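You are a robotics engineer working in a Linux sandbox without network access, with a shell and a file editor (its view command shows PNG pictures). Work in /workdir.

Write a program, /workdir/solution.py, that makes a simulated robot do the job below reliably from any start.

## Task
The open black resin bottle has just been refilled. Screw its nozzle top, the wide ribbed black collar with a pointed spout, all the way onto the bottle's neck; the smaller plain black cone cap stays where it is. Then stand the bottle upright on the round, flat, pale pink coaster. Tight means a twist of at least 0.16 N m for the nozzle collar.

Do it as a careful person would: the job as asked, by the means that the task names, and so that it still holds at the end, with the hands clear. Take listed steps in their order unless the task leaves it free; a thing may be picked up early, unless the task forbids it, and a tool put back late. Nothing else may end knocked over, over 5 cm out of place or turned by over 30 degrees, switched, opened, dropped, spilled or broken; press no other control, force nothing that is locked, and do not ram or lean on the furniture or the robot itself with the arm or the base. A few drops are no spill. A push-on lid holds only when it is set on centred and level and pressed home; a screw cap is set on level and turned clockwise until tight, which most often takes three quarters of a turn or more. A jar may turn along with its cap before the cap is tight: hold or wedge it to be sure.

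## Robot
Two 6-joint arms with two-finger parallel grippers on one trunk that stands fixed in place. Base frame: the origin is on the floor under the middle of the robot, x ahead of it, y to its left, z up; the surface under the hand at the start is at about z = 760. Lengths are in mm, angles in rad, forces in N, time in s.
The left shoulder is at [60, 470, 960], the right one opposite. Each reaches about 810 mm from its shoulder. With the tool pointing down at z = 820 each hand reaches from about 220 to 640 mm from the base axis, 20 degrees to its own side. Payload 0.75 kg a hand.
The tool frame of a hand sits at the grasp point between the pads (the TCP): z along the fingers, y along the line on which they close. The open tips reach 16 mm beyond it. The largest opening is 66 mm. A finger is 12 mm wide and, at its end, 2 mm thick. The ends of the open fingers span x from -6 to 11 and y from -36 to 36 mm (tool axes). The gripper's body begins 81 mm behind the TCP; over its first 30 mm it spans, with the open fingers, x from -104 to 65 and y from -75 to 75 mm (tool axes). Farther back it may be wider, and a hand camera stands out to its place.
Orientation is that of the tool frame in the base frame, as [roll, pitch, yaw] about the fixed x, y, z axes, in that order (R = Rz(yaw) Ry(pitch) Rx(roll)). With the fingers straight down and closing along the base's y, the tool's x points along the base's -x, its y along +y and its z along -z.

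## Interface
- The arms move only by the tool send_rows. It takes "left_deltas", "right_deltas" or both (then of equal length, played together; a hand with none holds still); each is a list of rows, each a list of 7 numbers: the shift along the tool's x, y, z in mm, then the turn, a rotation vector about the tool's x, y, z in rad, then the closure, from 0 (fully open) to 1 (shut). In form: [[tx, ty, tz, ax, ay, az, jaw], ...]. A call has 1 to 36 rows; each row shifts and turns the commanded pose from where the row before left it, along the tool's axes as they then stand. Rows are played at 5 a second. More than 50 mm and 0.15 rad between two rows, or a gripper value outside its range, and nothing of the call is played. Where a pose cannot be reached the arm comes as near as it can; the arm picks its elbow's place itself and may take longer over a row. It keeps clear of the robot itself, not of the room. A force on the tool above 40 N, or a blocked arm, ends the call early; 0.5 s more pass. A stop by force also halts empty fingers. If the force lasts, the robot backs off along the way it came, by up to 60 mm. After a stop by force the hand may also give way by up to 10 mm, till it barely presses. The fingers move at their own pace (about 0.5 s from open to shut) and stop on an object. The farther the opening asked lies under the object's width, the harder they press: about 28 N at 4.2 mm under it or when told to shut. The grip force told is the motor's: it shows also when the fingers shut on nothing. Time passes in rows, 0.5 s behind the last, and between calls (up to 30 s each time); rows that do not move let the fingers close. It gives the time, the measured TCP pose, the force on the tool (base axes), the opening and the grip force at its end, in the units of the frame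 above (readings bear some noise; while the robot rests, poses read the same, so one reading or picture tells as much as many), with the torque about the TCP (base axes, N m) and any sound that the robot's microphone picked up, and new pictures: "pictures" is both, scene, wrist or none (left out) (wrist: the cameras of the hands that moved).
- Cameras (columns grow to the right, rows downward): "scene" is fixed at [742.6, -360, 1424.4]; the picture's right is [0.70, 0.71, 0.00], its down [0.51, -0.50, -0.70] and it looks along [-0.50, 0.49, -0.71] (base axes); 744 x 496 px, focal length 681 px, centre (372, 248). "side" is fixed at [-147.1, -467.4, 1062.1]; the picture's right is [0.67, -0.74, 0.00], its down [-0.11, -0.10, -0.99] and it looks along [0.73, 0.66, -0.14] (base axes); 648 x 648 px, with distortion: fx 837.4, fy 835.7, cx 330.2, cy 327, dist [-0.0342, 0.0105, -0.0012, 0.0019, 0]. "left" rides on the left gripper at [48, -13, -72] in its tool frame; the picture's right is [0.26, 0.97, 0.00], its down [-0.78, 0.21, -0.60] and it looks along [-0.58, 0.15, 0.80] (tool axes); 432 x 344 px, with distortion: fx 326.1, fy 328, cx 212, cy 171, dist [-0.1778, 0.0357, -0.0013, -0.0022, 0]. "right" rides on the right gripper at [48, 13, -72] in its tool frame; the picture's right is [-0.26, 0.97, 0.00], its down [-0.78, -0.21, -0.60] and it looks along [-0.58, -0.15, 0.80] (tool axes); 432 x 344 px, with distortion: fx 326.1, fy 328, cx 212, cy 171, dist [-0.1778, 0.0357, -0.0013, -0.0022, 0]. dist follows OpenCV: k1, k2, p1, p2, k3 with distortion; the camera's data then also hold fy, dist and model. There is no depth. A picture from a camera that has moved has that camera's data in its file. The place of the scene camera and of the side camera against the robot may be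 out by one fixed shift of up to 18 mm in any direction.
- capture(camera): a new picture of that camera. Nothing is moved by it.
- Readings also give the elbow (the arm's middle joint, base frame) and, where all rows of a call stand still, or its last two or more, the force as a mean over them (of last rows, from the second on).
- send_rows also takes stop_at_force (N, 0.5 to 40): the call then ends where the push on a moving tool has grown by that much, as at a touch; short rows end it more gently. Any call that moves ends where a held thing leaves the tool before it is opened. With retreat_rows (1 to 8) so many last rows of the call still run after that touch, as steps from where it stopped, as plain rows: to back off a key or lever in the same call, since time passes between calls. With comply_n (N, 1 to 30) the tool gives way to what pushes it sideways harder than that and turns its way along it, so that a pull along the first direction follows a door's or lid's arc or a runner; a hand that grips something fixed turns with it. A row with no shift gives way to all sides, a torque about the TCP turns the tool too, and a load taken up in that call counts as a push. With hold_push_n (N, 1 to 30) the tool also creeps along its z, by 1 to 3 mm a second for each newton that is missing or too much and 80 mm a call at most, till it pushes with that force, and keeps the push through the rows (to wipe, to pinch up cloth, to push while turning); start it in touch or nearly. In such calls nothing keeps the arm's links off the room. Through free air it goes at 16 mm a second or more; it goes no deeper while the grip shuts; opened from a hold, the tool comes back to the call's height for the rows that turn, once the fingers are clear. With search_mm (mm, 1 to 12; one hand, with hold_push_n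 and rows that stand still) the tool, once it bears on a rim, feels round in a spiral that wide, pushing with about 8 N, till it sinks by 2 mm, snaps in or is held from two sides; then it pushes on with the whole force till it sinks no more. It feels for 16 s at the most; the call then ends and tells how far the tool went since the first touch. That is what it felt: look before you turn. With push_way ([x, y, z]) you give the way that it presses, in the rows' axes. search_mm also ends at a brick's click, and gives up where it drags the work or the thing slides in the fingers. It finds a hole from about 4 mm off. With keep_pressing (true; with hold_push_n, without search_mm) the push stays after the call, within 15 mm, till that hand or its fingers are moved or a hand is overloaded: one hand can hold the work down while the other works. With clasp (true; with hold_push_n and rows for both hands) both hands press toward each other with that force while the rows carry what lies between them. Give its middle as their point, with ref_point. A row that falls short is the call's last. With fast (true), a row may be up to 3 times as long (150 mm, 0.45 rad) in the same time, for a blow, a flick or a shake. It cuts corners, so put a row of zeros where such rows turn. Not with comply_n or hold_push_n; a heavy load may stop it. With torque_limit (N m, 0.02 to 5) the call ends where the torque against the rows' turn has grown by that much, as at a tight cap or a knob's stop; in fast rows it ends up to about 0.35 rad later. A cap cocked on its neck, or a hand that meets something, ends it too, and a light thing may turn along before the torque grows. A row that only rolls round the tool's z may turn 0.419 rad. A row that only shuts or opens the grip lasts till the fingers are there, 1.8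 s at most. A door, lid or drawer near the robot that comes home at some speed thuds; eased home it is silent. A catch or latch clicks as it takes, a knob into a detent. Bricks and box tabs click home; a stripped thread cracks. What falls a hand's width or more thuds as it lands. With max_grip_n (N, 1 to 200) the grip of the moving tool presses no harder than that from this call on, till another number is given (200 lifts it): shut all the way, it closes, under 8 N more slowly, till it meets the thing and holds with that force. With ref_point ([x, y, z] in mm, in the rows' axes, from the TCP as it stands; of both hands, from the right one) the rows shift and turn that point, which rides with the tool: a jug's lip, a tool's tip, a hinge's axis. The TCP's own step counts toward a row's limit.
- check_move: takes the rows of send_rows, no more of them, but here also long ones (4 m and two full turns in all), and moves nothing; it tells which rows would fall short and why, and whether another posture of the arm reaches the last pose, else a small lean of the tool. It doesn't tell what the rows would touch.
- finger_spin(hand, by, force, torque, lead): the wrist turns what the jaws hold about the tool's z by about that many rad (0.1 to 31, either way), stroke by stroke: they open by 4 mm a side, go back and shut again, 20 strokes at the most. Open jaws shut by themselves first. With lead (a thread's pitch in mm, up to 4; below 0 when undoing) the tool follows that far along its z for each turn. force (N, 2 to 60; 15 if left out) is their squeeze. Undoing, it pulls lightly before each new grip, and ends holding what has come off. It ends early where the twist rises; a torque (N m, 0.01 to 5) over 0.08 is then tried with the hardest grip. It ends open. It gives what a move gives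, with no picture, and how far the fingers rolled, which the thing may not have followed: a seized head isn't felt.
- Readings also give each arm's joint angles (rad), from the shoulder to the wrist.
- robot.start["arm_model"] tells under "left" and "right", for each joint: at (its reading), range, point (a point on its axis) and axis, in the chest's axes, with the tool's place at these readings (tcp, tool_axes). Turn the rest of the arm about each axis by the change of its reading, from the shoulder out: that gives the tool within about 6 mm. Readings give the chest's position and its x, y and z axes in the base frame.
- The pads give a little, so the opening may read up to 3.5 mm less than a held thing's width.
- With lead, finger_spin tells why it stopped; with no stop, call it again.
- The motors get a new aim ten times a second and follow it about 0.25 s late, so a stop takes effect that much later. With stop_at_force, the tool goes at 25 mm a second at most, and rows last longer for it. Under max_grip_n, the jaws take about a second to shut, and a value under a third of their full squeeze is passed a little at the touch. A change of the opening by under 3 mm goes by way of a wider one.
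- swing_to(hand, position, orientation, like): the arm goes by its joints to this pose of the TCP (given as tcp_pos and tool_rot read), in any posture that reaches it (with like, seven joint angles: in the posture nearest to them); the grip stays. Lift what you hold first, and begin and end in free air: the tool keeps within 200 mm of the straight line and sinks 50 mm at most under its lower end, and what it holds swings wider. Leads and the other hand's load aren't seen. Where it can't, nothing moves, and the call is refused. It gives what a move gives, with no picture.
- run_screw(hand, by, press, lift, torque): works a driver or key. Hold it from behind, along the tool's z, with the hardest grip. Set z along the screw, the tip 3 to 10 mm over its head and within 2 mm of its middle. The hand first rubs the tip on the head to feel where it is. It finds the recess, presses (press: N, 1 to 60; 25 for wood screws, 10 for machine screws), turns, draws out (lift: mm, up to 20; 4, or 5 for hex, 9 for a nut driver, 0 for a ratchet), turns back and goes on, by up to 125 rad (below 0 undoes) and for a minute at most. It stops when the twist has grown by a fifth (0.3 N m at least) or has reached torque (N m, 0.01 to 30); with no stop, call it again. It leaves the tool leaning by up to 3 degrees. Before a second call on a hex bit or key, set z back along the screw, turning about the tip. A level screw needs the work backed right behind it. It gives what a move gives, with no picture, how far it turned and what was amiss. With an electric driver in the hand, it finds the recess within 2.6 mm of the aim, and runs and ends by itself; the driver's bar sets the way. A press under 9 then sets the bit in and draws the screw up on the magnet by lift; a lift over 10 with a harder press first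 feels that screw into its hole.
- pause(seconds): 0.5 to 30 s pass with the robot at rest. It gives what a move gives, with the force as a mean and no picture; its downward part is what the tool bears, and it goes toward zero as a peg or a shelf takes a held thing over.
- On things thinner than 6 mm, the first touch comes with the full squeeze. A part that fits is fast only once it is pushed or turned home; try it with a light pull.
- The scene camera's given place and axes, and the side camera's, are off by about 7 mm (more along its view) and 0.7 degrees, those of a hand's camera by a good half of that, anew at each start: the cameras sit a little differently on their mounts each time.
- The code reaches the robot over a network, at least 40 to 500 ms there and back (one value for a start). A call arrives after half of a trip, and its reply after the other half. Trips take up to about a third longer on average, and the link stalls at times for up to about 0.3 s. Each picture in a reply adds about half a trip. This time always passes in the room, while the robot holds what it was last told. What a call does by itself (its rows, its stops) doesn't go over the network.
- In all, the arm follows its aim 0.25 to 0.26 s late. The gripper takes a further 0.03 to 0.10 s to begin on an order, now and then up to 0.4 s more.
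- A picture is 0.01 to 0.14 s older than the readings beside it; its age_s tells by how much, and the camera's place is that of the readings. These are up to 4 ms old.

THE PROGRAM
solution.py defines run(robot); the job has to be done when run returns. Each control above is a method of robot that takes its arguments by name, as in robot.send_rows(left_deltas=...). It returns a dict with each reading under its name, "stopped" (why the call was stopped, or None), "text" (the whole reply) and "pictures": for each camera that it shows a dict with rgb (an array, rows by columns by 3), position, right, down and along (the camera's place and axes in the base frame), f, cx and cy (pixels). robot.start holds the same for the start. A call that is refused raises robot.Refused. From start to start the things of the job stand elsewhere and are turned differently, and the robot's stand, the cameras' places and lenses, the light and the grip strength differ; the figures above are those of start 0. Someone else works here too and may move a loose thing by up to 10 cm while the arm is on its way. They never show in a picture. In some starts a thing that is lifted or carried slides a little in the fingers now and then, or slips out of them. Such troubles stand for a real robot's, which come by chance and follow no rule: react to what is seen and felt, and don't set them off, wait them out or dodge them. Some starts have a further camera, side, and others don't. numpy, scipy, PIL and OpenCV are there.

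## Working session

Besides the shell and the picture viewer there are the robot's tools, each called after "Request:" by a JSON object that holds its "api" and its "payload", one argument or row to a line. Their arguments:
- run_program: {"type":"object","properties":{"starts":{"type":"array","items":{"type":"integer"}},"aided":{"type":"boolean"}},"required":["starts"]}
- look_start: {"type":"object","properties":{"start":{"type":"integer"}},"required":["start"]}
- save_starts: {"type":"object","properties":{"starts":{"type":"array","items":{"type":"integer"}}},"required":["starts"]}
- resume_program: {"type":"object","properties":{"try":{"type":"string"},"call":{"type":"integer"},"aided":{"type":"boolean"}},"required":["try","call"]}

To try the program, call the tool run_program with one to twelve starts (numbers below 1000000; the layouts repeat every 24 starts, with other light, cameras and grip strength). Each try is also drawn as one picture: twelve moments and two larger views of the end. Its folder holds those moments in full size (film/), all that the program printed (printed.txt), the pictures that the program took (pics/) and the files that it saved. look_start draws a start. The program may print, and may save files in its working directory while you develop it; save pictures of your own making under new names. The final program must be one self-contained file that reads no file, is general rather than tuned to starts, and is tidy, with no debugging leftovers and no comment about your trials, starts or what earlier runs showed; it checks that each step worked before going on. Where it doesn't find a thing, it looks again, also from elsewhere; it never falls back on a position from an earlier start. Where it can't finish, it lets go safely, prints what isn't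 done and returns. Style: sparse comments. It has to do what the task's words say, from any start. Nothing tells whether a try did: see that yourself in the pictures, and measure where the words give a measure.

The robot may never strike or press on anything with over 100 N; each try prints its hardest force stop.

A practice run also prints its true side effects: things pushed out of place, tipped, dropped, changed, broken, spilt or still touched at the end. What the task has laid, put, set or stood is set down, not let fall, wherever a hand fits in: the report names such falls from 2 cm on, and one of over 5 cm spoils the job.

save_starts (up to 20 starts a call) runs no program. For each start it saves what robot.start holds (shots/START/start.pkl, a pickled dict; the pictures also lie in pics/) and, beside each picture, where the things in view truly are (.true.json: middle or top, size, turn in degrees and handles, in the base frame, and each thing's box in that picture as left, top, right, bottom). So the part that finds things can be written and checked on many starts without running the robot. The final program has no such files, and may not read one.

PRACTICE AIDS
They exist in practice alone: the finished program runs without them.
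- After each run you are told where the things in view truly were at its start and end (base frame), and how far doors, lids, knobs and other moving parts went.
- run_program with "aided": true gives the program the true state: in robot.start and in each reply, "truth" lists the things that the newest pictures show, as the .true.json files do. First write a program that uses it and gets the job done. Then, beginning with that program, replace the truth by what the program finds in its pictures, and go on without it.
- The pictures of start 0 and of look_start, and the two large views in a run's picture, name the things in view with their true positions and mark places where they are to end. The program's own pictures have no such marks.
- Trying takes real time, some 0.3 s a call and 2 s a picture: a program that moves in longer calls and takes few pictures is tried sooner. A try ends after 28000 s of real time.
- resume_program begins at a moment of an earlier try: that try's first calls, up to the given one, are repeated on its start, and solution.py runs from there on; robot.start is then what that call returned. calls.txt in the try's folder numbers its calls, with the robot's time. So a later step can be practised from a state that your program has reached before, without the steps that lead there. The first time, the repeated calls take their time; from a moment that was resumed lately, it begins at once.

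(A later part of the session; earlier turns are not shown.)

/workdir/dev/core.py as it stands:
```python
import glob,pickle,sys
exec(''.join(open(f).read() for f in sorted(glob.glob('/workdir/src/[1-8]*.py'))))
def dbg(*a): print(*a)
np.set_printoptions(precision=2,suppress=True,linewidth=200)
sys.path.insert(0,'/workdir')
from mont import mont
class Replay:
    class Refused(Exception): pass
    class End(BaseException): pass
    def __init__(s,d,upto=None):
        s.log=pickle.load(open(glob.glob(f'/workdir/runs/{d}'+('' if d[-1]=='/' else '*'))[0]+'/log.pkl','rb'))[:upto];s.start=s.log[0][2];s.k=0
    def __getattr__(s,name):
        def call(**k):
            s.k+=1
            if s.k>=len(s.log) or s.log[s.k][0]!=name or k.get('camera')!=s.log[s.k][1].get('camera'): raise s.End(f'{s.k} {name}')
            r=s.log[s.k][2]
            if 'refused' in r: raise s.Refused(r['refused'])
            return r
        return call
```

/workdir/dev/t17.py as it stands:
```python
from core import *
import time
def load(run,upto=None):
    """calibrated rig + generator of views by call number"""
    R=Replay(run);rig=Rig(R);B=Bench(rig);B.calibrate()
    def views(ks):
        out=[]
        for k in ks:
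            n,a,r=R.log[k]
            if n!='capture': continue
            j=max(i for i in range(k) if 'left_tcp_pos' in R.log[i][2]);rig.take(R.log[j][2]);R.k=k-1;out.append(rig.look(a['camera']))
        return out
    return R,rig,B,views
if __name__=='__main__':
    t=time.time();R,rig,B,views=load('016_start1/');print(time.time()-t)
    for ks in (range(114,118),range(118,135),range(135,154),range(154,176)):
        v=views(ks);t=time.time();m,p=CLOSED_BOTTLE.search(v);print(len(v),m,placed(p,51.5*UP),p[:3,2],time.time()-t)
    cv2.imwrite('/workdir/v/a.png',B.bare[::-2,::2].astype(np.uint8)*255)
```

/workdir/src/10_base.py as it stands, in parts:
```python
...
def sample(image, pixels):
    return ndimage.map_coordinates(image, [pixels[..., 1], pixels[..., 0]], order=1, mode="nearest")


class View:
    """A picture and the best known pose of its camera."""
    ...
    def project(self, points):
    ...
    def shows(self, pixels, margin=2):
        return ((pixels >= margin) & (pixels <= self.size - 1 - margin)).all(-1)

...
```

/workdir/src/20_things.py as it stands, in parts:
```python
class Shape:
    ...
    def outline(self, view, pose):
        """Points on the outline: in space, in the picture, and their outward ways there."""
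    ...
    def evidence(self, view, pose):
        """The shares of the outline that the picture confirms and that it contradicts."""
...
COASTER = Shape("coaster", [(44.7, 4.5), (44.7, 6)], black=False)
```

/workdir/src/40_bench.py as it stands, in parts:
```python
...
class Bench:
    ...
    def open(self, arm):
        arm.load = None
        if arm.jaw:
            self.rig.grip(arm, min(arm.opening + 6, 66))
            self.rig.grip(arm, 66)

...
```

Request:
{"api": "run_program", "payload": {
  "starts": [8,9,10,12,13,14,15,16,17,20,21,22],
  "aided": true
}}

```text
start 8: the program ran to its end; ended at 513 s after 238 calls; force stops 0; side effects: none; picture: runs/018_start8/film.png
truly, at the start (base frame, mm): resin bottle middle [354.0, 49.0, 811.0], turned 70.0 degrees; resin coaster middle [513.0, 230.0, 763.0], turned -45.0 degrees; nozzle collar middle [500.0, -70.0, 794.0], turned -90.0 degrees; pointed cap middle [670.0, -65.0, 784.0], turned -90.0 degrees; flower earring middle [621.0, 82.0, 769.0], turned -90.0 degrees; round silicone mould middle [619.0, 100.0, 765.0], turned -90.0 degrees; finished ring middle [665.0, -157.0, 765.0], turned -70.0 degrees; trinket dish middle [665.0, -175.0, 767.0], turned -90.0 degrees; torch button middle [622.0, -285.0, 773.0], slid to -0.0 (shut 0.0, open 2.0); finished ring middle [665.0, -192.0, 765.0], turned -10.0 degrees; flower earring middle [624.0, 118.0, 769.0], turned -90.0 degrees
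truly, at the end (base frame, mm): resin bottle middle [511.0, 230.0, 817.0], turned 77.0 degrees; resin coaster middle [513.0, 230.0, 763.0], turned -45.0 degrees; nozzle collar middle [511.0, 230.0, 888.0], turned 66.0 degrees; torch button middle [622.0, -285.0, 773.0], slid to -0.0 (shut 0.0, open 2.0); agate palette middle [626.0, 182.0, 763.0], turned -90.0 degrees; curing torch middle [670.0, -285.0, 773.0], turned 0.0 degrees; tweezer leaf middle [661.0, 326.0, 764.0], turned to -0.0 degrees (shut 0.0, open 5.0); tweezers middle [670.0, 322.0, 764.0], turned 7.0 degrees
truly, parts that move: torch button slides from 0 (shut) to 2 (open) mm: -0 at the start, -0 to -0 on the way, -0 at the end; tweezer leaf turns from 0 (shut) to 5 (open) degrees: -0 at the start, -0 to -0 on the way, -0 at the end; pink flower case lid turns from 0 (shut) to 125 (open) degrees: -0 at the start, -0 to -0 on the way, -0 at the end; white flower case lid turns from 0 (shut) to 125 (open) degrees: -0 at the start, -0 to -0 on the way, -0 at the end
#117 seat [ 0.23 -0.12  1.22]
#148 TIGHT after 1.54 turns [0.26 0.53 0.56]
#159 off centre 388.84643970874635
#234 off centre 3.1487402517251177
The nozzle top is tight and the bottle stands on the coaster.
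calls 238 real 2111 cpu 262

start 9: the program ran to its end; ended at 739 s after 334 calls; force stops 0; side effects: none; picture: runs/018_start9/film.png
truly, at the start (base frame, mm): resin bottle middle [385.0, 21.0, 811.0], turned 48.0 degrees; resin coaster middle [375.0, 138.0, 763.0], turned 122.0 degrees; nozzle collar middle [450.0, -120.0, 794.0], turned -90.0 degrees; agate palette middle [524.0, 131.0, 763.0], turned -90.0 degrees; flower earring middle [522.0, 68.0, 769.0], turned -90.0 degrees; round silicone mould middle [517.0, 50.0, 765.0], turned -90.0 degrees; flower earring middle [519.0, 32.0, 769.0], turned -90.0 degrees; pointed cap middle [620.0, -115.0, 784.0], turned -90.0 degrees; finished ring middle [615.0, -207.0, 765.0], turned -70.0 degrees; trinket dish middle [615.0, -225.0, 767.0], turned -90.0 degrees; finished ring middle [614.0, -242.0, 765.0], turned -10.0 degrees; tweezers middle [620.0, 272.0, 764.0], turned 7.0 degrees; tweezer leaf middle [611.0, 276.0, 764.0], turned to -0.0 degrees (shut 0.0, open 5.0); torch button middle [572.0, -335.0, 773.0], slid to -0.0 (shut 0.0, open 2.0); flower dish middle [605.0, 345.0, 767.0], turned -90.0 degrees; curing torch middle [620.0, -335.0, 773.0], turned 0.0 degrees
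truly, at the end (base frame, mm): resin bottle middle [375.0, 137.0, 817.0], turned 48.0 degrees; resin coaster middle [375.0, 138.0, 763.0], turned 122.0 degrees; nozzle collar middle [375.0, 137.0, 888.0], turned -146.0 degrees; torch button middle [572.0, -335.0, 773.0], slid to -0.0 (shut 0.0, open 2.0); agate palette middle [524.0, 131.0, 763.0], turned -90.0 degrees; flower dish middle [605.0, 345.0, 767.0], turned -90.0 degrees; tweezers middle [620.0, 272.0, 764.0], turned 7.0 degrees; flower earring middle [522.0, 68.0, 769.0], turned -90.0 degrees; curing torch middle [620.0, -335.0, 773.0], turned 0.0 degrees; finished ring middle [614.0, -242.0, 765.0], turned -10.0 degrees; trinket dish middle [615.0, -225.0, 767.0], turned -90.0 degrees; round silicone mould middle [517.0, 50.0, 765.0], turned -90.0 degrees; finished ring middle [615.0, -207.0, 765.0], turned -70.0 degrees; flower earring middle [519.0, 32.0, 769.0], turned -90.0 degrees; pointed cap middle [620.0, -115.0, 784.0], turned -90.0 degrees
truly, parts that move: tweezer leaf turns from 0 (shut) to 5 (open) degrees: -0 at the start, -0 to -0 on the way, -0 at the end; torch button slides from 0 (shut) to 2 (open) mm: -0 at the start, -0 to -0 on the way, -0 at the end; pink flower case lid turns from 0 (shut) to 125 (open) degrees: -0 at the start, -0 to -0 on the way, -0 at the end; heat gun switch slides from 0 (shut) to 10 (open) mm: -0 at the start, -0 to -0 on the way, -0 at the end
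#128 seat [ 0.39 -0.57  0.33]
#158 TIGHT after 1.53 turns [0.22 0.45 0.51]
#169 off centre 330.1030268835393
Letting go, as the coaster is no longer where it was.
#277 off centre 170.04906475778412
#330 off centre 0.7266555818755606
The nozzle top is tight and the bottle stands on the coaster.
calls 334 real 2355 cpu 266

start 10: the program ran to its end; ended at 619 s after 314 calls; force stops 0; side effects: none; picture: runs/018_start10/film.png
truly, at the start (base frame, mm): resin bottle middle [357.0, 14.0, 811.0], turned 138.0 degrees; resin coaster middle [407.0, 156.0, 763.0], turned 177.0 degrees; nozzle collar middle [450.0, -120.0, 794.0], turned -90.0 degrees; pointed cap middle [620.0, -115.0, 784.0], turned -90.0 degrees; agate palette middle [575.0, 131.0, 763.0], turned -90.0 degrees; flower earring middle [570.0, 32.0, 769.0], turned -90.0 degrees; flower earring middle [573.0, 68.0, 769.0], turned -90.0 degrees; round silicone mould middle [568.0, 50.0, 765.0], turned -90.0 degrees; finished ring middle [615.0, -207.0, 765.0], turned -70.0 degrees; trinket dish middle [615.0, -225.0, 767.0], turned -90.0 degrees; finished ring middle [614.0, -242.0, 765.0], turned -10.0 degrees; torch button middle [572.0, -335.0, 773.0], slid to -0.0 (shut 0.0, open 2.0); tweezers middle [620.0, 272.0, 764.0], turned 7.0 degrees; tweezer leaf middle [611.0, 276.0, 764.0], turned to -0.0 degrees (shut 0.0, open 5.0)
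truly, at the end (base frame, mm): resin bottle middle [405.0, 156.0, 817.0], turned 139.0 degrees; resin coaster middle [407.0, 156.0, 763.0], turned 177.0 degrees; nozzle collar middle [405.0, 156.0, 888.0], turned -136.0 degrees; torch button middle [572.0, -335.0, 773.0], slid to -0.0 (shut 0.0, open 2.0); curing torch middle [620.0, -335.0, 773.0], turned 0.0 degrees; finished ring middle [614.0, -242.0, 765.0], turned -10.0 degrees; agate palette middle [575.0, 131.0, 763.0], turned -90.0 degrees; trinket dish middle [615.0, -225.0, 767.0], turned -90.0 degrees; finished ring middle [615.0, -207.0, 765.0], turned -70.0 degrees; flower earring middle [573.0, 68.0, 769.0], turned -90.0 degrees; pointed cap middle [620.0, -115.0, 784.0], turned -90.0 degrees; round silicone mould middle [568.0, 50.0, 765.0], turned -90.0 degrees
truly, parts that move: torch button slides from 0 (shut) to 2 (open) mm: -0 at the start, -0 to -0 on the way, -0 at the end; tweezer leaf turns from 0 (shut) to 5 (open) degrees: -0 at the start, -0 to -0 on the way, -0 at the end; pink flower case lid turns from 0 (shut) to 125 (open) degrees: -0 at the start, -0 to -0 on the way, -0 at the end; heat gun switch slides from 0 (shut) to 10 (open) mm: -0 at the start, -0 to -0 on the way, -0 at the end
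#117 seat [0.62 0.39 1.08]
#147 TIGHT after 1.52 turns [0.23 0.56 0.67]
#158 off centre 347.45627054014494
Letting go, as the coaster is no longer where it was.
#257 off centre 98.77980384322821
#310 off centre 2.7508420953562713
The nozzle top is tight and the bottle stands on the coaster.
calls 314 real 2216 cpu 260

start 12: the simulator could not run this start; take another

start 13: the program ran to its end; ended at 464 s after 219 calls; force stops 0; side effects: none; picture: runs/018_start13/film.png
truly, at the start (base frame, mm): resin bottle middle [444.0, 32.0, 811.0], turned -116.0 degrees; resin coaster middle [464.0, 160.0, 763.0], turned 88.0 degrees; nozzle collar middle [450.0, -120.0, 794.0], turned -90.0 degrees; flower earring middle [558.0, 32.0, 769.0], turned -90.0 degrees; pointed cap middle [620.0, -115.0, 784.0], turned -90.0 degrees; round silicone mould middle [556.0, 50.0, 765.0], turned -90.0 degrees; agate palette middle [563.0, 131.0, 763.0], turned -90.0 degrees; flower earring middle [561.0, 68.0, 769.0], turned -90.0 degrees; finished ring middle [615.0, -207.0, 765.0], turned -70.0 degrees; trinket dish middle [615.0, -225.0, 767.0], turned -90.0 degrees; finished ring middle [614.0, -242.0, 765.0], turned -10.0 degrees; tweezers middle [620.0, 272.0, 764.0], turned 7.0 degrees; tweezer leaf middle [611.0, 276.0, 764.0], turned to -0.0 degrees (shut 0.0, open 5.0); torch button middle [572.0, -335.0, 773.0], slid to -0.0 (shut 0.0, open 2.0); flower dish middle [605.0, 345.0, 767.0], turned -90.0 degrees; curing torch middle [620.0, -335.0, 773.0], turned 0.0 degrees
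truly, at the end (base frame, mm): resin bottle middle [462.0, 160.0, 817.0], turned -112.0 degrees; resin coaster middle [464.0, 160.0, 763.0], turned 88.0 degrees; nozzle collar middle [462.0, 160.0, 888.0], turned 19.0 degrees; torch button middle [572.0, -335.0, 773.0], slid to -0.0 (shut 0.0, open 2.0); flower dish middle [605.0, 345.0, 767.0], turned -90.0 degrees; tweezer leaf middle [611.0, 276.0, 764.0], turned to -0.0 degrees (shut 0.0, open 5.0); agate palette middle [563.0, 131.0, 763.0], turned -90.0 degrees; curing torch middle [620.0, -335.0, 773.0], turned 0.0 degrees; tweezers middle [620.0, 272.0, 764.0], turned 7.0 degrees; finished ring middle [614.0, -242.0, 765.0], turned -10.0 degrees; trinket dish middle [615.0, -225.0, 767.0], turned -90.0 degrees; pressed sprig middle [588.0, 456.0, 763.0], turned -84.0 degrees; finished ring middle [615.0, -207.0, 765.0], turned -70.0 degrees; pink flower case lid middle [599.0, 455.0, 775.0], turned to -0.0 degrees (shut 0.0, open 125.0); pink flower case middle [600.0, 455.0, 767.0], turned -90.0 degrees; flower earring middle [561.0, 68.0, 769.0], turned -90.0 degrees
truly, parts that move: tweezer leaf turns from 0 (shut) to 5 (open) degrees: -0 at the start, -0 to -0 on the way, -0 at the end; torch button slides from 0 (shut) to 2 (open) mm: -0 at the start, -0 to -0 on the way, -0 at the end; pink flower case lid turns from 0 (shut) to 125 (open) degrees: -0 at the start, -0 to -0 on the way, -0 at the end
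#106 seat [ 1.04 -0.39  0.14]
#137 TIGHT after 1.52 turns [0.15 0.27 0.38]
#148 off centre 207.47592666740977
#215 off centre 2.1229714927440577
The nozzle top is tight and the bottle stands on the coaster.
calls 219 real 2005 cpu 232

start 14: the program ran to its end; ended at 457 s after 208 calls; force stops 0; side effects: none; picture: runs/018_start14/film.png
truly, at the start (base frame, mm): resin bottle middle [410.0, 31.0, 811.0], turned -92.0 degrees; resin coaster middle [426.0, 170.0, 763.0], turned -96.0 degrees; nozzle collar middle [400.0, -170.0, 794.0], turned -90.0 degrees; flower earring middle [535.0, -18.0, 769.0], turned -90.0 degrees; round silicone mould middle [533.0, 0.0, 765.0], turned -90.0 degrees; flower earring middle [538.0, 18.0, 769.0], turned -90.0 degrees; agate palette middle [541.0, 81.0, 763.0], turned -90.0 degrees; pointed cap middle [570.0, -165.0, 784.0], turned -90.0 degrees; tweezers middle [570.0, 222.0, 764.0], turned 7.0 degrees; tweezer leaf middle [561.0, 226.0, 764.0], turned to -0.0 degrees (shut 0.0, open 5.0)
truly, at the end (base frame, mm): resin bottle middle [424.0, 170.0, 817.0], turned -83.0 degrees; resin coaster middle [426.0, 170.0, 763.0], turned -96.0 degrees; nozzle collar middle [424.0, 170.0, 888.0], turned 31.0 degrees; torch button middle [522.0, -385.0, 773.0], slid to -0.0 (shut 0.0, open 2.0); flower dish middle [555.0, 295.0, 767.0], turned -90.0 degrees; pink flower case lid middle [549.0, 405.0, 775.0], turned to -0.0 degrees (shut 0.0, open 125.0); finished ring middle [564.0, -292.0, 765.0], turned -10.0 degrees; trinket dish middle [565.0, -275.0, 767.0], turned -90.0 degrees; finished ring middle [565.0, -257.0, 765.0], turned -70.0 degrees; tweezer leaf middle [561.0, 226.0, 764.0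], turned to -0.0 degrees (shut 0.0, open 5.0); pink flower case middle [550.0, 405.0, 767.0], turned -90.0 degrees; tweezers middle [570.0, 222.0, 764.0], turned 7.0 degrees; curing torch middle [570.0, -385.0, 773.0], turned 0.0 degrees; pointed cap middle [570.0, -165.0, 784.0], turned -90.0 degrees; agate palette middle [541.0, 81.0, 763.0], turned -90.0 degrees; flower earring middle [535.0, -18.0, 769.0], turned -90.0 degrees
truly, parts that move: tweezer leaf turns from 0 (shut) to 5 (open) degrees: -0 at the start, -0 to -0 on the way, -0 at the end; torch button slides from 0 (shut) to 2 (open) mm: -0 at the start, -0 to -0 on the way, -0 at the end; pink flower case lid turns from 0 (shut) to 125 (open) degrees: -0 at the start, -0 to -0 on the way, -0 at the end; white flower case lid turns from 0 (shut) to 125 (open) degrees: -0 at the start, -0 to -0 on the way, -0 at the end
#100 seat [ 0.33 -0.24  0.59]
#133 TIGHT after 1.49 turns [0.27 0.38 0.35]
#144 off centre 206.78068299403753
#204 off centre 1.6982631862901403
The nozzle top is tight and the bottle stands on the coaster.
calls 208 real 1971 cpu 199

start 15: the program ran to its end; ended at 486 s after 205 calls; force stops 0; side effects: none; picture: runs/018_start15/film.png
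truly, at the start (base frame, mm): resin bottle middle [465.0, -47.0, 811.0], turned 177.0 degrees; resin coaster middle [555.0, 151.0, 763.0], turned -92.0 degrees; nozzle collar middle [500.0, -170.0, 794.0], turned -90.0 degrees; pointed cap middle [670.0, -165.0, 784.0], turned -90.0 degrees; finished ring middle [665.0, -257.0, 765.0], turned -70.0 degrees; trinket dish middle [665.0, -275.0, 767.0], turned -90.0 degrees; finished ring middle [664.0, -292.0, 765.0], turned -10.0 degrees; torch button middle [622.0, -385.0, 773.0], slid to -0.0 (shut 0.0, open 2.0); tweezers middle [670.0, 222.0, 764.0], turned 7.0 degrees; tweezer leaf middle [661.0, 226.0, 764.0], turned to -0.0 degrees (shut 0.0, open 5.0); agate palette middle [707.0, 81.0, 763.0], turned -90.0 degrees; flower earring middle [705.0, 18.0, 769.0], turned -90.0 degrees; round silicone mould middle [700.0, 0.0, 765.0], turned -90.0 degrees; flower earring middle [702.0, -18.0, 769.0], turned -90.0 degrees; curing torch middle [670.0, -385.0, 773.0], turned 0.0 degrees; flower dish middle [655.0, 295.0, 767.0], turned -90.0 degrees
truly, at the end (base frame, mm): resin bottle middle [552.0, 151.0, 817.0], turned -161.0 degrees; resin coaster middle [555.0, 151.0, 763.0], turned -92.0 degrees; nozzle collar middle [552.0, 151.0, 888.0], turned 39.0 degrees; torch button middle [622.0, -385.0, 773.0], slid to -0.0 (shut 0.0, open 2.0); pressed sprig middle [638.0, 406.0, 763.0], turned -84.0 degrees; flower dish middle [655.0, 295.0, 767.0], turned -90.0 degrees; pink flower case lid middle [649.0, 405.0, 775.0], turned to -0.0 degrees (shut 0.0, open 125.0)
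truly, parts that move: torch button slides from 0 (shut) to 2 (open) mm: -0 at the start, -0 to -0 on the way, -0 at the end; tweezer leaf turns from 0 (shut) to 5 (open) degrees: -0 at the start, -0 to -0 on the way, -0 at the end; pink flower case lid turns from 0 (shut) to 125 (open) degrees: -0 at the start, -0 to -0 on the way, -0 at the end; white flower case lid turns from 0 (shut) to 125 (open) degrees: -0 at the start, -0 to -0 on the way, -0 at the end
#100 seat [ 0.26 -0.09  0.87]
#131 TIGHT after 1.52 turns [0.23 0.29 0.5 ]
#142 off centre 261.54338506595286
#201 off centre 3.0199228665306257
The nozzle top is tight and the bottle stands on the coaster.
calls 205 real 1959 cpu 205

start 16: the simulator could not run this start; take another

start 17: the simulator could not run this start; take another

start 20: the program ran to its end; ended at 510 s after 204 calls; force stops 0; side effects: none; picture: runs/018_start20/film.png
truly, at the start (base frame, mm): resin bottle middle [353.0, -54.0, 811.0], turned -133.0 degrees; resin coaster middle [369.0, 167.0, 763.0], turned -109.0 degrees; nozzle collar middle [400.0, -120.0, 794.0], turned -90.0 degrees; agate palette middle [496.0, 131.0, 763.0], turned -90.0 degrees; flower earring middle [494.0, 68.0, 769.0], turned -90.0 degrees; round silicone mould middle [489.0, 50.0, 765.0], turned -90.0 degrees; flower earring middle [491.0, 32.0, 769.0], turned -90.0 degrees; tweezers middle [570.0, 272.0, 764.0], turned 7.0 degrees; tweezer leaf middle [561.0, 276.0, 764.0], turned to -0.0 degrees (shut 0.0, open 5.0); pointed cap middle [570.0, -115.0, 784.0], turned -90.0 degrees; finished ring middle [565.0, -207.0, 765.0], turned -70.0 degrees; torch button middle [522.0, -335.0, 773.0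], slid to -0.0 (shut 0.0, open 2.0); trinket dish middle [565.0, -225.0, 767.0], turned -90.0 degrees; finished ring middle [564.0, -242.0, 765.0], turned -10.0 degrees; flower dish middle [555.0, 345.0, 767.0], turned -90.0 degrees; curing torch middle [570.0, -335.0, 773.0], turned 0.0 degrees
truly, at the end (base frame, mm): resin bottle middle [367.0, 166.0, 817.0], turned -117.0 degrees; resin coaster middle [369.0, 167.0, 763.0], turned -109.0 degrees; nozzle collar middle [367.0, 166.0, 888.0], turned -91.0 degrees; torch button middle [522.0, -335.0, 773.0], slid to -0.0 (shut 0.0, open 2.0); agate palette middle [496.0, 131.0, 763.0], turned -90.0 degrees; curing torch middle [570.0, -335.0, 773.0], turned 0.0 degrees; finished ring middle [564.0, -242.0, 765.0], turned -10.0 degrees; trinket dish middle [565.0, -225.0, 767.0], turned -90.0 degrees; finished ring middle [565.0, -207.0, 765.0], turned -70.0 degrees; flower earring middle [494.0, 68.0, 769.0], turned -90.0 degrees; round silicone mould middle [489.0, 50.0, 765.0], turned -90.0 degrees; pointed cap middle [570.0, -115.0, 784.0], turned -90.0 degrees; flower earring middle [491.0, 32.0, 769.0], turned -90.0 degrees; heat gun switch middle [655.0, -471.0, 816.0], slid to -0.0 (shut 0.0, open 10.0)
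truly, parts that move: tweezer leaf turns from 0 (shut) to 5 (open) degrees: -0 at the start, -0 to -0 on the way, -0 at the end; torch button slides from 0 (shut) to 2 (open) mm: -0 at the start, -0 to -0 on the way, -0 at the end; pink flower case lid turns from 0 (shut) to 125 (open) degrees: -0 at the start, -0 to -0 on the way, -0 at the end; heat gun switch slides from 0 (shut) to 10 (open) mm: -0 at the start, -0 to -0 on the way, -0 at the end; white flower case lid turns from 0 (shut) to 125 (open) degrees: -0 at the start, -0 to -0 on the way, -0 at the end
#97 seat [0.51 0.19 0.71]
#129 TIGHT after 1.51 turns [0.27 0.37 0.5 ]
#140 off centre 222.001616987735
#200 off centre 2.0231682128911888
The nozzle top is tight and the bottle stands on the coaster.
calls 204 real 2018 cpu 208

start 21: the simulator could not run this start; take another

start 22: the program ran to its end; ended at 533 s after 209 calls; force stops 0; side effects: none; picture: runs/018_start22/film.png
truly, at the start (base frame, mm): resin bottle middle [415.0, -46.0, 811.0], turned -121.0 degrees; resin coaster middle [351.0, 145.0, 763.0], turned 50.0 degrees; nozzle collar middle [450.0, -120.0, 794.0], turned -90.0 degrees; agate palette middle [524.0, 132.0, 763.0], turned -90.0 degrees; flower earring middle [522.0, 68.0, 769.0], turned -90.0 degrees; round silicone mould middle [517.0, 50.0, 765.0], turned -90.0 degrees; flower earring middle [519.0, 32.0, 769.0], turned -90.0 degrees; torch button middle [572.0, -335.0, 773.0], slid to -0.0 (shut 0.0, open 2.0); finished ring middle [615.0, -207.0, 765.0], turned -70.0 degrees; pointed cap middle [620.0, -115.0, 784.0], turned -90.0 degrees; trinket dish middle [615.0, -225.0, 767.0], turned -90.0 degrees; finished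 ring middle [615.0, -242.0, 765.0], turned -10.0 degrees; curing torch middle [620.0, -335.0, 773.0], turned 0.0 degrees; tweezers middle [620.0, 272.0, 764.0], turned 7.0 degrees; tweezer leaf middle [611.0, 276.0, 764.0], turned to -0.0 degrees (shut 0.0, open 5.0); mixing cup middle [720.0, -185.0, 780.0], turned -90.0 degrees
truly, at the end (base frame, mm): resin bottle middle [349.0, 145.0, 817.0], turned -121.0 degrees; resin coaster middle [351.0, 145.0, 763.0], turned 50.0 degrees; nozzle collar middle [349.0, 145.0, 888.0], turned -87.0 degrees; torch button middle [572.0, -335.0, 773.0], slid to -0.0 (shut 0.0, open 2.0); agate palette middle [524.0, 132.0, 763.0], turned -90.0 degrees; curing torch middle [620.0, -335.0, 773.0], turned 0.0 degrees; finished ring middle [615.0, -242.0, 765.0], turned -10.0 degrees; flower earring middle [522.0, 68.0, 769.0], turned -90.0 degrees; trinket dish middle [615.0, -225.0, 767.0], turned -90.0 degrees; finished ring middle [615.0, -207.0, 765.0], turned -70.0 degrees; round silicone mould middle [517.0, 50.0, 765.0], turned -90.0 degrees; flower earring middle [519.0, 32.0, 769.0], turned -90.0 degrees; pointed cap middle [620.0, -115.0, 784.0], turned -90.0 degrees
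truly, parts that move: torch button slides from 0 (shut) to 2 (open) mm: -0 at the start, -0 to -0 on the way, -0 at the end; tweezer leaf turns from 0 (shut) to 5 (open) degrees: -0 at the start, -0 to -0 on the way, -0 at the end; pink flower case lid turns from 0 (shut) to 125 (open) degrees: -0 at the start, -0 to -0 on the way, -0 at the end; heat gun switch slides from 0 (shut) to 10 (open) mm: -0 at the start, -0 to -0 on the way, -0 at the end
#102 seat [ 0.52 -0.31  0.7 ]
#132 TIGHT after 1.50 turns [0.26 0.27 0.3 ]
#143 off centre 201.52248687911555
#205 off centre 2.2904809739314342
The nozzle top is tight and the bottle stands on the coaster.
calls 209 real 2029 cpu 210
```

```bash
cd /workdir; nproc; free -g; ls runs | grep 018; ls runs/018_start12 runs/018_start21 2>&1 | head; for s in 9 10; do echo == $s; grep -E "coaster|TROUBLE|transfer|lift|free" runs/018_start$s/debug.txt | cut -c1-230; done
```

```text
2
               total        used        free      shared  buff/cache   available
Mem:               3           0           3           0           0           3
Swap:              0           0           0
018_start10
018_start12
018_start13
018_start14
018_start15
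018_start16
018_start17
018_start20
018_start21
018_start22
018_start8
018_start9
runs/018_start12:
debug.txt
pics
printed.txt
solution.py

runs/018_start21:
debug.txt
pics
printed.txt
== 9
  #1 TRUE resin coaster [375.0, 138.0, 763.0] 122.0 0 [760.0, 766.0]
#18 track coaster 0 False
#18 search coaster 4.15 (array([375.63, 140.64, 760.  ]), array([ 0., -0.,  1.]), array([0.33, 0.07, 0.53, 0.02, 0.82, 0.  , 0.2 , 0.05]))
#18 free place [ 342. -183.] -3.329325980589715
#18 transfer bottle [2.59 1.08 1.81 1.47 2.22 1.87]
#34    lift 1.8906367410204439 [ 1.8  40.37 -4.19 -6.41 11.17  8.79]
#48    lift -2.4781739602703965 [ 2.87 36.26  3.39 -4.95 -7.87  9.62]
#62    lift -3.7277900676376703 [ 0.29 27.55  1.62 -8.28  4.05  9.86]
#118    lift 0.4979879657157653 [ 2.71 39.76 10.42  0.99 -5.91  2.84]
#169 transfer closed bottle [2.52 2.11 1.71 1.57 2.12 1.97]
#186    lift -2.7465331792460574 [ 4.01 30.11  0.05  7.65  1.99  2.42]
#192 track coaster 1.6166666666666667 (array([375.3, 139.8, 760. ]), array([ 0., -0.,  1.]), array([0.  , 0.  , 0.  , 0.  , 0.77, 0.  , 0.85, 0.  ]))
#199 track coaster 1.6333333333333333 (array([375.34, 139.78, 760.  ]), array([ 0., -0.,  1.]), array([0.  , 0.  , 0.  , 0.  , 0.8 , 0.  , 0.83, 0.  ]))
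#206 track coaster 2.2666666666666666 (array([375.3 , 139.97, 760.  ]), array([ 0., -0.,  1.]), array([0.42, 0.  , 0.15, 0.  , 0.9 , 0.  , 0.8 , 0.  ]))
#213 track coaster 1.5 (array([375.34, 140.63, 760.  ]), array([ 0., -0.,  1.]), array([0.8 , 0.02, 0.  , 0.02, 0.85, 0.  , 0.32, 0.43]))
#214    lift 7.320528189217725 [ 3.12 47.61  3.62 -0.33  0.7   6.66]
#215    lift 3.6986241480625495 [ 3.83 50.86 15.65  3.29  6.83  8.07]
#216    lift 0.7188351905575701 [ 3.63 49.8  14.76  7.05  8.85  7.89]
#222 track coaster 1.5166666666666666 (array([375.3 , 140.53, 760.  ]), array([ 0., -0.,  1.]), array([0.78, 0.  , 0.  , 0.  , 0.85, 0.  , 0.28, 0.4 ]))
#229 track coaster -0.36666666666666664 (array([375.62, 140.22, 760.  ]), array([ 0., -0.,  1.]), array([0.28, 0.28, 0.02, 0.07, 0.2 , 0.25, 0.22, 0.48]))
#229 search coaster 0 False
#229 TROUBLE the coaster is no longer where it was
#229 free place [455.  -9.] 0.06637831516918169
#236    lift 3.107900291480405 [  2.27  49.78   3.82 -16.42   8.21  25.98]
#237    lift 2.6147348599521365 [ -1.28  48.42  16.19 -11.55  15.68  22.34]
#273 track coaster 2.0666666666666664 (array([375.24, 140.38, 760.  ]), array([ 0., -0.,  1.]), array([0.38, 0.05, 0.  , 0.  , 0.98, 0.  , 0.75, 0.  ]))
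#277 transfer closed bottle [1.22 2.32 1.63 1.78 2.03 2.18]
#293    lift 6.236323847938479 [ 2.83 49.65 -3.78  9.36  2.12 -2.53]
#294    lift -1.5738216020854452 [ 3.8  47.72 -3.24  9.71 11.76 -2.79]
#300 track coaster 1.0333333333333334 (array([375.36, 141.29, 760.  ]), array([ 0., -0.,  1.]), array([0.  , 0.  , 0.4 , 0.02, 0.55, 0.2 , 0.55, 0.25]))
#307 track coaster -0.18333333333333332 (array([375.52, 140.71, 760.  ]), array([ 0., -0.,  1.]), array([0.  , 0.  , 0.  , 0.15, 0.35, 0.33, 0.4 , 0.45]))
#307 search coaster 0 False
#314 track coaster 1.5666666666666669 (array([375.43, 139.77, 760.  ]), array([ 0., -0.,  1.]), array([0.12, 0.02, 0.63, 0.07, 0.65, 0.08, 0.52, 0.18]))
#330 track coaster 1.8666666666666665 (array([375.44, 139.84, 760.  ]), array([ 0., -0.,  1.]), array([0.  , 0.  , 0.63, 0.05, 0.77, 0.07, 0.63, 0.05]))
== 10
  #1 TRUE resin coaster [407.0, 156.0, 763.0] 177.0 0 [760.0, 766.0]
#18 track coaster 0 False
#18 search coaster 7.866666666666666 (array([405.71, 154.94, 760.  ]), array([ 0., -0.,  1.]), array([0.82, 0.  , 0.98, 0.  , 1.  , 0.  , 0.78, 0.03]))
#18 free place [ 338. -184.] -3.122961655882321
#18 transfer bottle [2.59 1.04 1.68 1.46 2.09 1.87]
#35    lift 3.857576271437665 [ 2.55 45.31 -1.41  1.88  1.01  0.89]
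#36    lift -0.3287951797930191 [ 0.24 43.07  1.38  2.67  9.79  6.37]
#107    lift 3.4478828120884373 [ 3.48 46.09  9.16  2.57  2.77  1.07]
#108    lift -0.9771399817000201 [ 3.35 43.43  1.52  4.44  3.16  4.73]
#158 transfer closed bottle [2.53 2.52 1.61 1.59 2.02 2.01]
#175    lift -1.8890433474094834 [ 5.68 32.18 -1.76  7.35  4.    1.69]
#181 track coaster 1.8833333333333333 (array([405.74, 154.95, 760.  ]), array([ 0., -0.,  1.]), array([0.  , 0.  , 0.  , 0.  , 0.88, 0.  , 1.  , 0.  ]))
#188 track coaster 1.9333333333333333 (array([405.75, 154.95, 760.  ]), array([ 0., -0.,  1.]), array([0.  , 0.  , 0.  , 0.  , 0.93, 0.  , 1.  , 0.  ]))
#195 track coaster 2.4833333333333334 (array([405.76, 154.95, 760.  ]), array([ 0., -0.,  1.]), array([0.55, 0.  , 0.  , 0.  , 0.93, 0.  , 1.  , 0.  ]))
#202 track coaster 2.4833333333333334 (array([405.9 , 155.22, 760.  ]), array([ 0., -0.,  1.]), array([0.98, 0.  , 0.  , 0.  , 0.97, 0.  , 0.58, 0.05]))
#209 track coaster 0.25000000000000006 (array([405.9 , 155.33, 760.  ]), array([ 0., -0.,  1.]), array([0.33, 0.32, 0.  , 0.  , 0.47, 0.1 , 0.22, 0.35]))
#209 search coaster 0 False
#209 TROUBLE the coaster is no longer where it was
#209 free place [423.  59.] 0.17007354458868207
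#216    lift 9.82501931889908 [ -0.1   54.39  -7.97 -13.02   7.82  18.62]
#217    lift 1.3953199116298265 [-1.14 55.18 -4.45  8.9  21.78  2.56]
#253 track coaster 2.4166666666666665 (array([405.72, 154.95, 760.  ]), array([ 0., -0.,  1.]), array([0.45, 0.02, 0.  , 0.  , 0.98, 0.  , 1.  , 0.  ]))
#257 transfer closed bottle [1.05 2.75 1.46 1.83 1.86 2.26]
#274    lift 2.3388923681833376 [ 2.82 43.47  2.07  2.72 -7.69  2.22]
#280 track coaster 0.46666666666666656 (array([405.92, 155.44, 760.  ]), array([ 0., -0.,  1.]), array([0.  , 0.  , 0.03, 0.42, 0.63, 0.15, 0.57, 0.2 ]))
#287 track coaster 0.45 (array([406.09, 155.07, 760.  ]), array([ 0., -0.,  1.]), array([0.  , 0.03, 0.07, 0.12, 0.48, 0.15, 0.43, 0.23]))
#294 track coaster 1.4333333333333333 (array([405.68, 154.7 , 760.  ]), array([ 0., -0.,  1.]), array([0.03, 0.  , 0.67, 0.03, 0.58, 0.13, 0.37, 0.05]))
#310 track coaster 2.033333333333333 (array([405.61, 154.84, 760.  ]), array([ 0., -0.,  1.]), array([0.  , 0.  , 0.7 , 0.05, 0.77, 0.1 , 0.75, 0.03]))
```

```bash
cd /workdir && for s in 12 16 17 21; do echo == $s; cat runs/018_start$s/printed.txt | tail -3; tail -2 runs/018_start$s/debug.txt | cut -c1-200; done; cat mont.py; cd dev; cat > t18.py <<'E'
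from t17 import *
R,rig,B,views=load('018_start9/')
ims=[]
for ks in (range(226,230),range(304,308)):
  vs=views(ks)
  pose=B.places[COASTER]
  for v in vs:
    pts,px,w=COASTER.outline(v,pose); c=np.clip(px.mean(0),100,v.size-100).astype(int)
    a=v.rgb.astype(np.uint8).copy(); b=np.dstack([np.clip(v.pale*200,0,255).astype(np.uint8)]*3)
    for p in px: cv2.circle(b,tuple(np.round(p).astype(int)),1,(255,0,0),-1)
    ims.append(np.concatenate([cv2.resize(x[c[1]-100:c[1]+100,c[0]-100:c[0]+100],(240,240)) for x in (a,b)],0))
    print(v.name,COASTER.evidence(v,pose))
cv2.imwrite('/workdir/v/a.png',np.concatenate([np.concatenate(ims[:4],1),np.concatenate(ims[4:],1)],0)[...,::-1])
E
python3 t18.py | tail -8
```

```text
== 12
#60 seat [ 0.34 -0.2   1.49]
#90 TIGHT after 1.50 turns [0.26 0.29 0.34]
#101 off centre 165.05503736419007
#131 choose closed bottle 21 (np.float64(0.055941613973650876), array([ 0.69,  0.4 ,  2.25, -0.05, -0.51,  0.03]))
#131 carry 0 865.5468317589067
== 16
#63 seat [ 0.56 -0.72  0.66]
#93 TIGHT after 1.52 turns [0.16 0.32 0.35]
#104 off centre 193.7829501311222
  #132 TRUE resin bottle [350.0, 25.0, 829.0] -122.0 0 [778.0, 881.0]
  #132 TRUE nozzle collar [350.0, 25.0, 900.0] 5.0 0 [866.0, 934.0]
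== 17
#64 seat [0.01 0.4  0.63]
#93 TIGHT after 1.50 turns [0.16 0.33 0.33]
#104 off centre 201.7154591055929
  #125 TRUE resin bottle [361.0, -43.0, 827.0] 159.0 0 [776.0, 879.0]
  #125 TRUE nozzle collar [361.0, -43.0, 898.0] 30.0 0 [864.0, 932.0]
== 21
#101 seat [-0.24 -0.34 -0.83]
#135 TIGHT after 1.51 turns [0.28 0.37 0.3 ]
#146 off centre 232.60512968905562
#146 transfer closed bottle [1.29 1.22 1.68 1.62 2.08 2.01]
#146 choose closed bottle 19 (np.float64(0.01231487097281942), array([ 0.76,  0.42,  2.22,  0.01, -0.61, -0.04]))
import sys,cv2,numpy as np
def mont(files,out,cols,w=None,labels=None):
    ims=[cv2.imread(f) if isinstance(f,str) else f for f in files]
    if w is None: w=ims[0].shape[1]
    ims=[cv2.resize(i,(w,int(i.shape[0]*w/i.shape[1])),interpolation=cv2.INTER_AREA if w<i.shape[1] else cv2.INTER_CUBIC) for i in ims]
    h=max(i.shape[0] for i in ims)
    rows=(len(ims)+cols-1)//cols
    M=np.zeros((rows*h,cols*w,3),np.uint8)
    for k,i in enumerate(ims):
        i=i.copy()
        if labels: cv2.putText(i,str(labels[k]),(4,16),0,0.55,(0,255,255),2)
        M[k//cols*h:k//cols*h+i.shape[0],k%cols*w:k%cols*w+w]=i
    cv2.imwrite(out,M)
if __name__=='__main__':
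    mont(sys.argv[4:],sys.argv[1],int(sys.argv[2]),int(sys.argv[3]),[f.split('/')[-1][:-4] for f in sys.argv[4:]])
left (np.float64(0.2833333333333333), np.float64(0.2833333333333333))
right (np.float64(0.0), np.float64(0.1))
scene (np.float64(0.23333333333333334), np.float64(0.25))
side (np.float64(0.2), np.float64(0.48333333333333334))
left (0.0, 0.0)
right (np.float64(0.0), np.float64(0.15))
scene (np.float64(0.31666666666666665), np.float64(0.36666666666666664))
side (np.float64(0.43333333333333335), np.float64(0.45))
```

View /workdir/v/a.png

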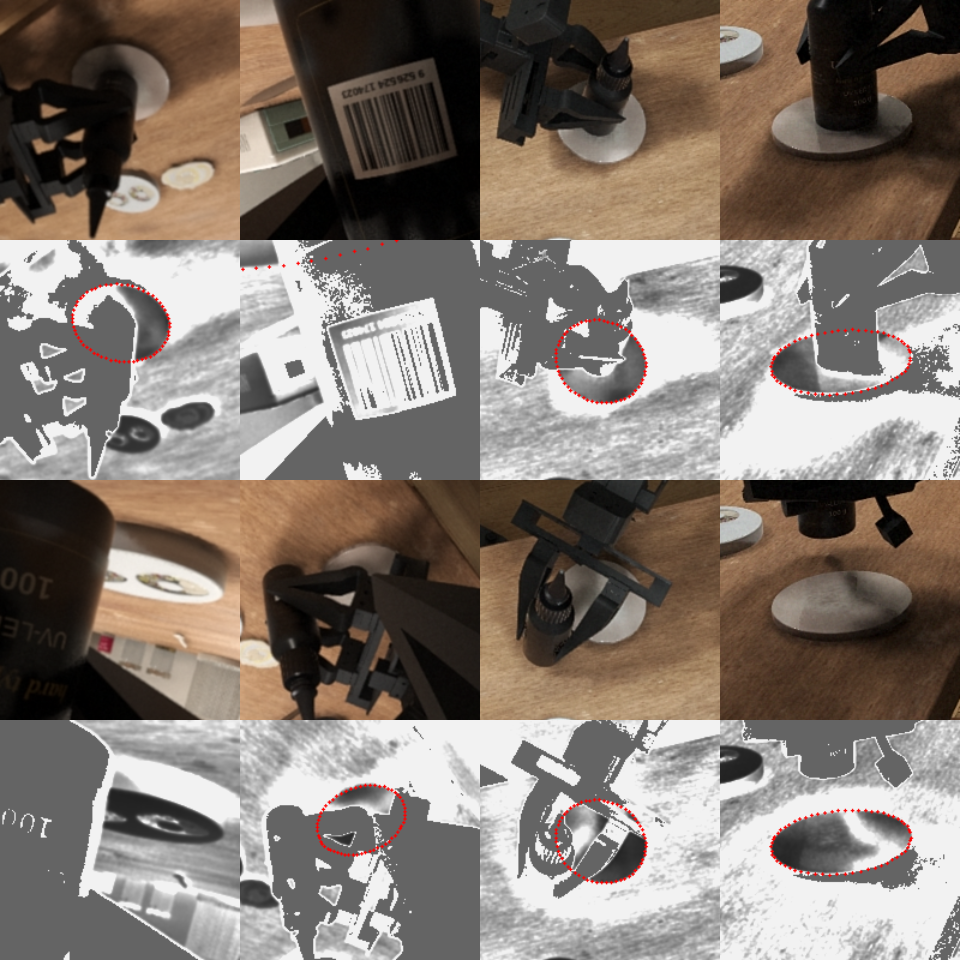

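```bash
cd /workdir/dev; cat > t19.py <<'E'
from core import *
import json
rows=[]
for s in range(40):
    st=pickle.load(open(f'/workdir/shots/{s}/start.pkl','rb'))
    tr=None
    for f in glob.glob(f'/workdir/shots/{s}/pics/*.true.json'):
        j=json.load(open(f)); j=j if isinstance(j,list) else j.get('things',j)
        for t in j:
            if t['name']=='resin coaster': tr=t
    if tr is None: continue
    c=np.array(tr.get('centre') or tr.get('middle'))
    o=[]
    for n,p in st['pictures'].items():
        v=View(n,p)
        ring=lambda r,z: v.project(np.r_[c[:2],z]+r*COASTER.spokes)
        a,b=ring(18,766),ring(75,760)
        if not v.shows(a).all(): continue
        red,_,blue=cv2.split(cv2.GaussianBlur(v.rgb,(0,0),1.5)+3); w=np.log(red/blue)
        o.append('%s %.2f %.2f %.2f'%(n[:2],np.median(sample(w,a)),np.median(sample(w,b)),np.median(w[v.wood])))
    print(s,*o,sep=' | ')
E
python3 t19.py
```

```text
0 | sc 0.07 0.51 0.50 | le 0.09 0.48 0.50 | si 0.15 0.60 0.21
1 | sc 0.09 0.53 0.33 | le 0.09 0.52 0.50 | si 0.12 0.50 0.21
2 | sc 0.10 0.58 0.49 | le 0.07 0.60 0.52 | si 0.08 0.48 0.45
3 | sc 0.17 0.69 0.60 | le 0.20 0.68 0.64 | si 0.18 0.67 0.31
4 | sc 0.19 0.66 0.51 | le 0.19 0.65 0.53 | si 0.11 0.58 0.40
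5 | sc 0.12 0.61 0.55 | le 0.14 0.57 0.52 | si 0.07 0.59 0.26
6 | sc 0.18 0.61 0.46 | le 0.06 0.56 0.50 | si 0.14 0.60 0.49
7 | sc 0.12 0.52 0.46 | le 0.12 0.53 0.50 | si 0.22 0.62 0.34
8 | sc 0.12 0.50 0.49 | le 0.04 0.45 0.50 | si 0.09 0.52 0.41
9 | sc 0.04 0.53 0.51 | si 0.14 0.61 0.53
10 | sc 0.13 0.61 0.56 | le 0.12 0.57 0.54 | si 0.14 0.62 0.42
11 | sc 0.02 0.45 0.24 | le 0.21 0.46 0.61 | si 0.09 0.60 0.21
12 | sc 0.06 0.54 0.47 | le 0.10 0.58 0.52 | si 0.07 0.53 0.51
13 | sc 0.06 0.42 0.42 | le 0.16 0.59 0.56 | si 0.07 0.53 0.43
14 | sc 0.12 0.59 0.61 | le 0.16 0.59 0.58 | si 0.12 0.58 0.48
15 | sc 0.06 0.48 0.47 | le 0.09 0.52 0.61 | si 0.05 0.44 0.30
16 | sc 0.15 0.66 0.57 | le 0.11 0.56 0.51 | si 0.12 0.55 0.24
17 | sc 0.14 0.55 0.53 | le 0.07 0.57 0.51 | si 0.15 0.65 0.25
18 | sc 0.09 0.54 0.46 | le 0.15 0.59 0.51 | si 0.12 0.62 0.30
19 | sc 0.14 0.62 0.50 | le 0.16 0.63 0.57 | si 0.16 0.63 0.33
20 | sc 0.12 0.56 0.45 | le 0.04 0.51 0.46 | si 0.07 0.49 0.48
21 | sc 0.12 0.57 0.44 | le 0.11 0.55 0.45 | si 0.08 0.51 0.28
22 | sc 0.07 0.55 0.45 | le 0.09 0.55 0.50 | si 0.11 0.57 0.39
23 | sc 0.12 0.54 0.49 | le 0.15 0.60 0.55 | si 0.08 0.55 0.48
24 | sc -0.01 0.33 0.32 | le 0.11 0.26 0.35 | si 0.03 0.33 0.37
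25 | sc -0.02 0.44 0.39 | le -0.06 0.36 0.36 | si 0.12 0.52 0.47
26 | sc 0.10 0.59 0.48 | le 0.08 0.61 0.54 | si 0.06 0.55 0.15
27 | sc 0.15 0.60 0.56 | le 0.11 0.51 0.51 | si 0.13 0.60 0.49
28 | sc 0.07 0.62 0.53 | le 0.14 0.63 0.56 | si 0.20 0.71 0.52
29 | sc -0.02 0.38 0.36 | le 0.02 0.44 0.40 | si -0.02 0.39 0.37
30 | sc 0.15 0.59 0.56 | le 0.17 0.64 0.55 | si 0.12 0.62 0.47
31 | sc 0.11 0.53 0.56 | le 0.18 0.64 0.62 | si 0.14 0.56 0.20
32 | sc 0.07 0.51 0.53 | le 0.07 0.56 0.59 | si 0.12 0.59 0.30
33 | sc 0.08 0.56 0.49 | si 0.00 0.36 0.39
34 | sc 0.15 0.61 0.53 | le 0.11 0.59 0.53 | si 0.12 0.62 0.47
35 | sc 0.16 0.66 0.57 | le 0.62 0.67 0.76 | si 0.14 0.65 0.26
36 | sc 0.01 0.44 0.43 | le 0.13 0.53 0.55 | si 0.06 0.51 0.48
37 | sc 0.10 0.58 0.57 | le 0.16 0.55 0.55 | si 0.16 0.65 0.33
38 | sc -0.01 0.42 0.37 | le 0.08 0.53 0.47 | si 0.09 0.57 0.43
39 | sc 0.03 0.38 0.41 | le 0.00 0.34 0.41 | si -0.01 0.29 0.34
```

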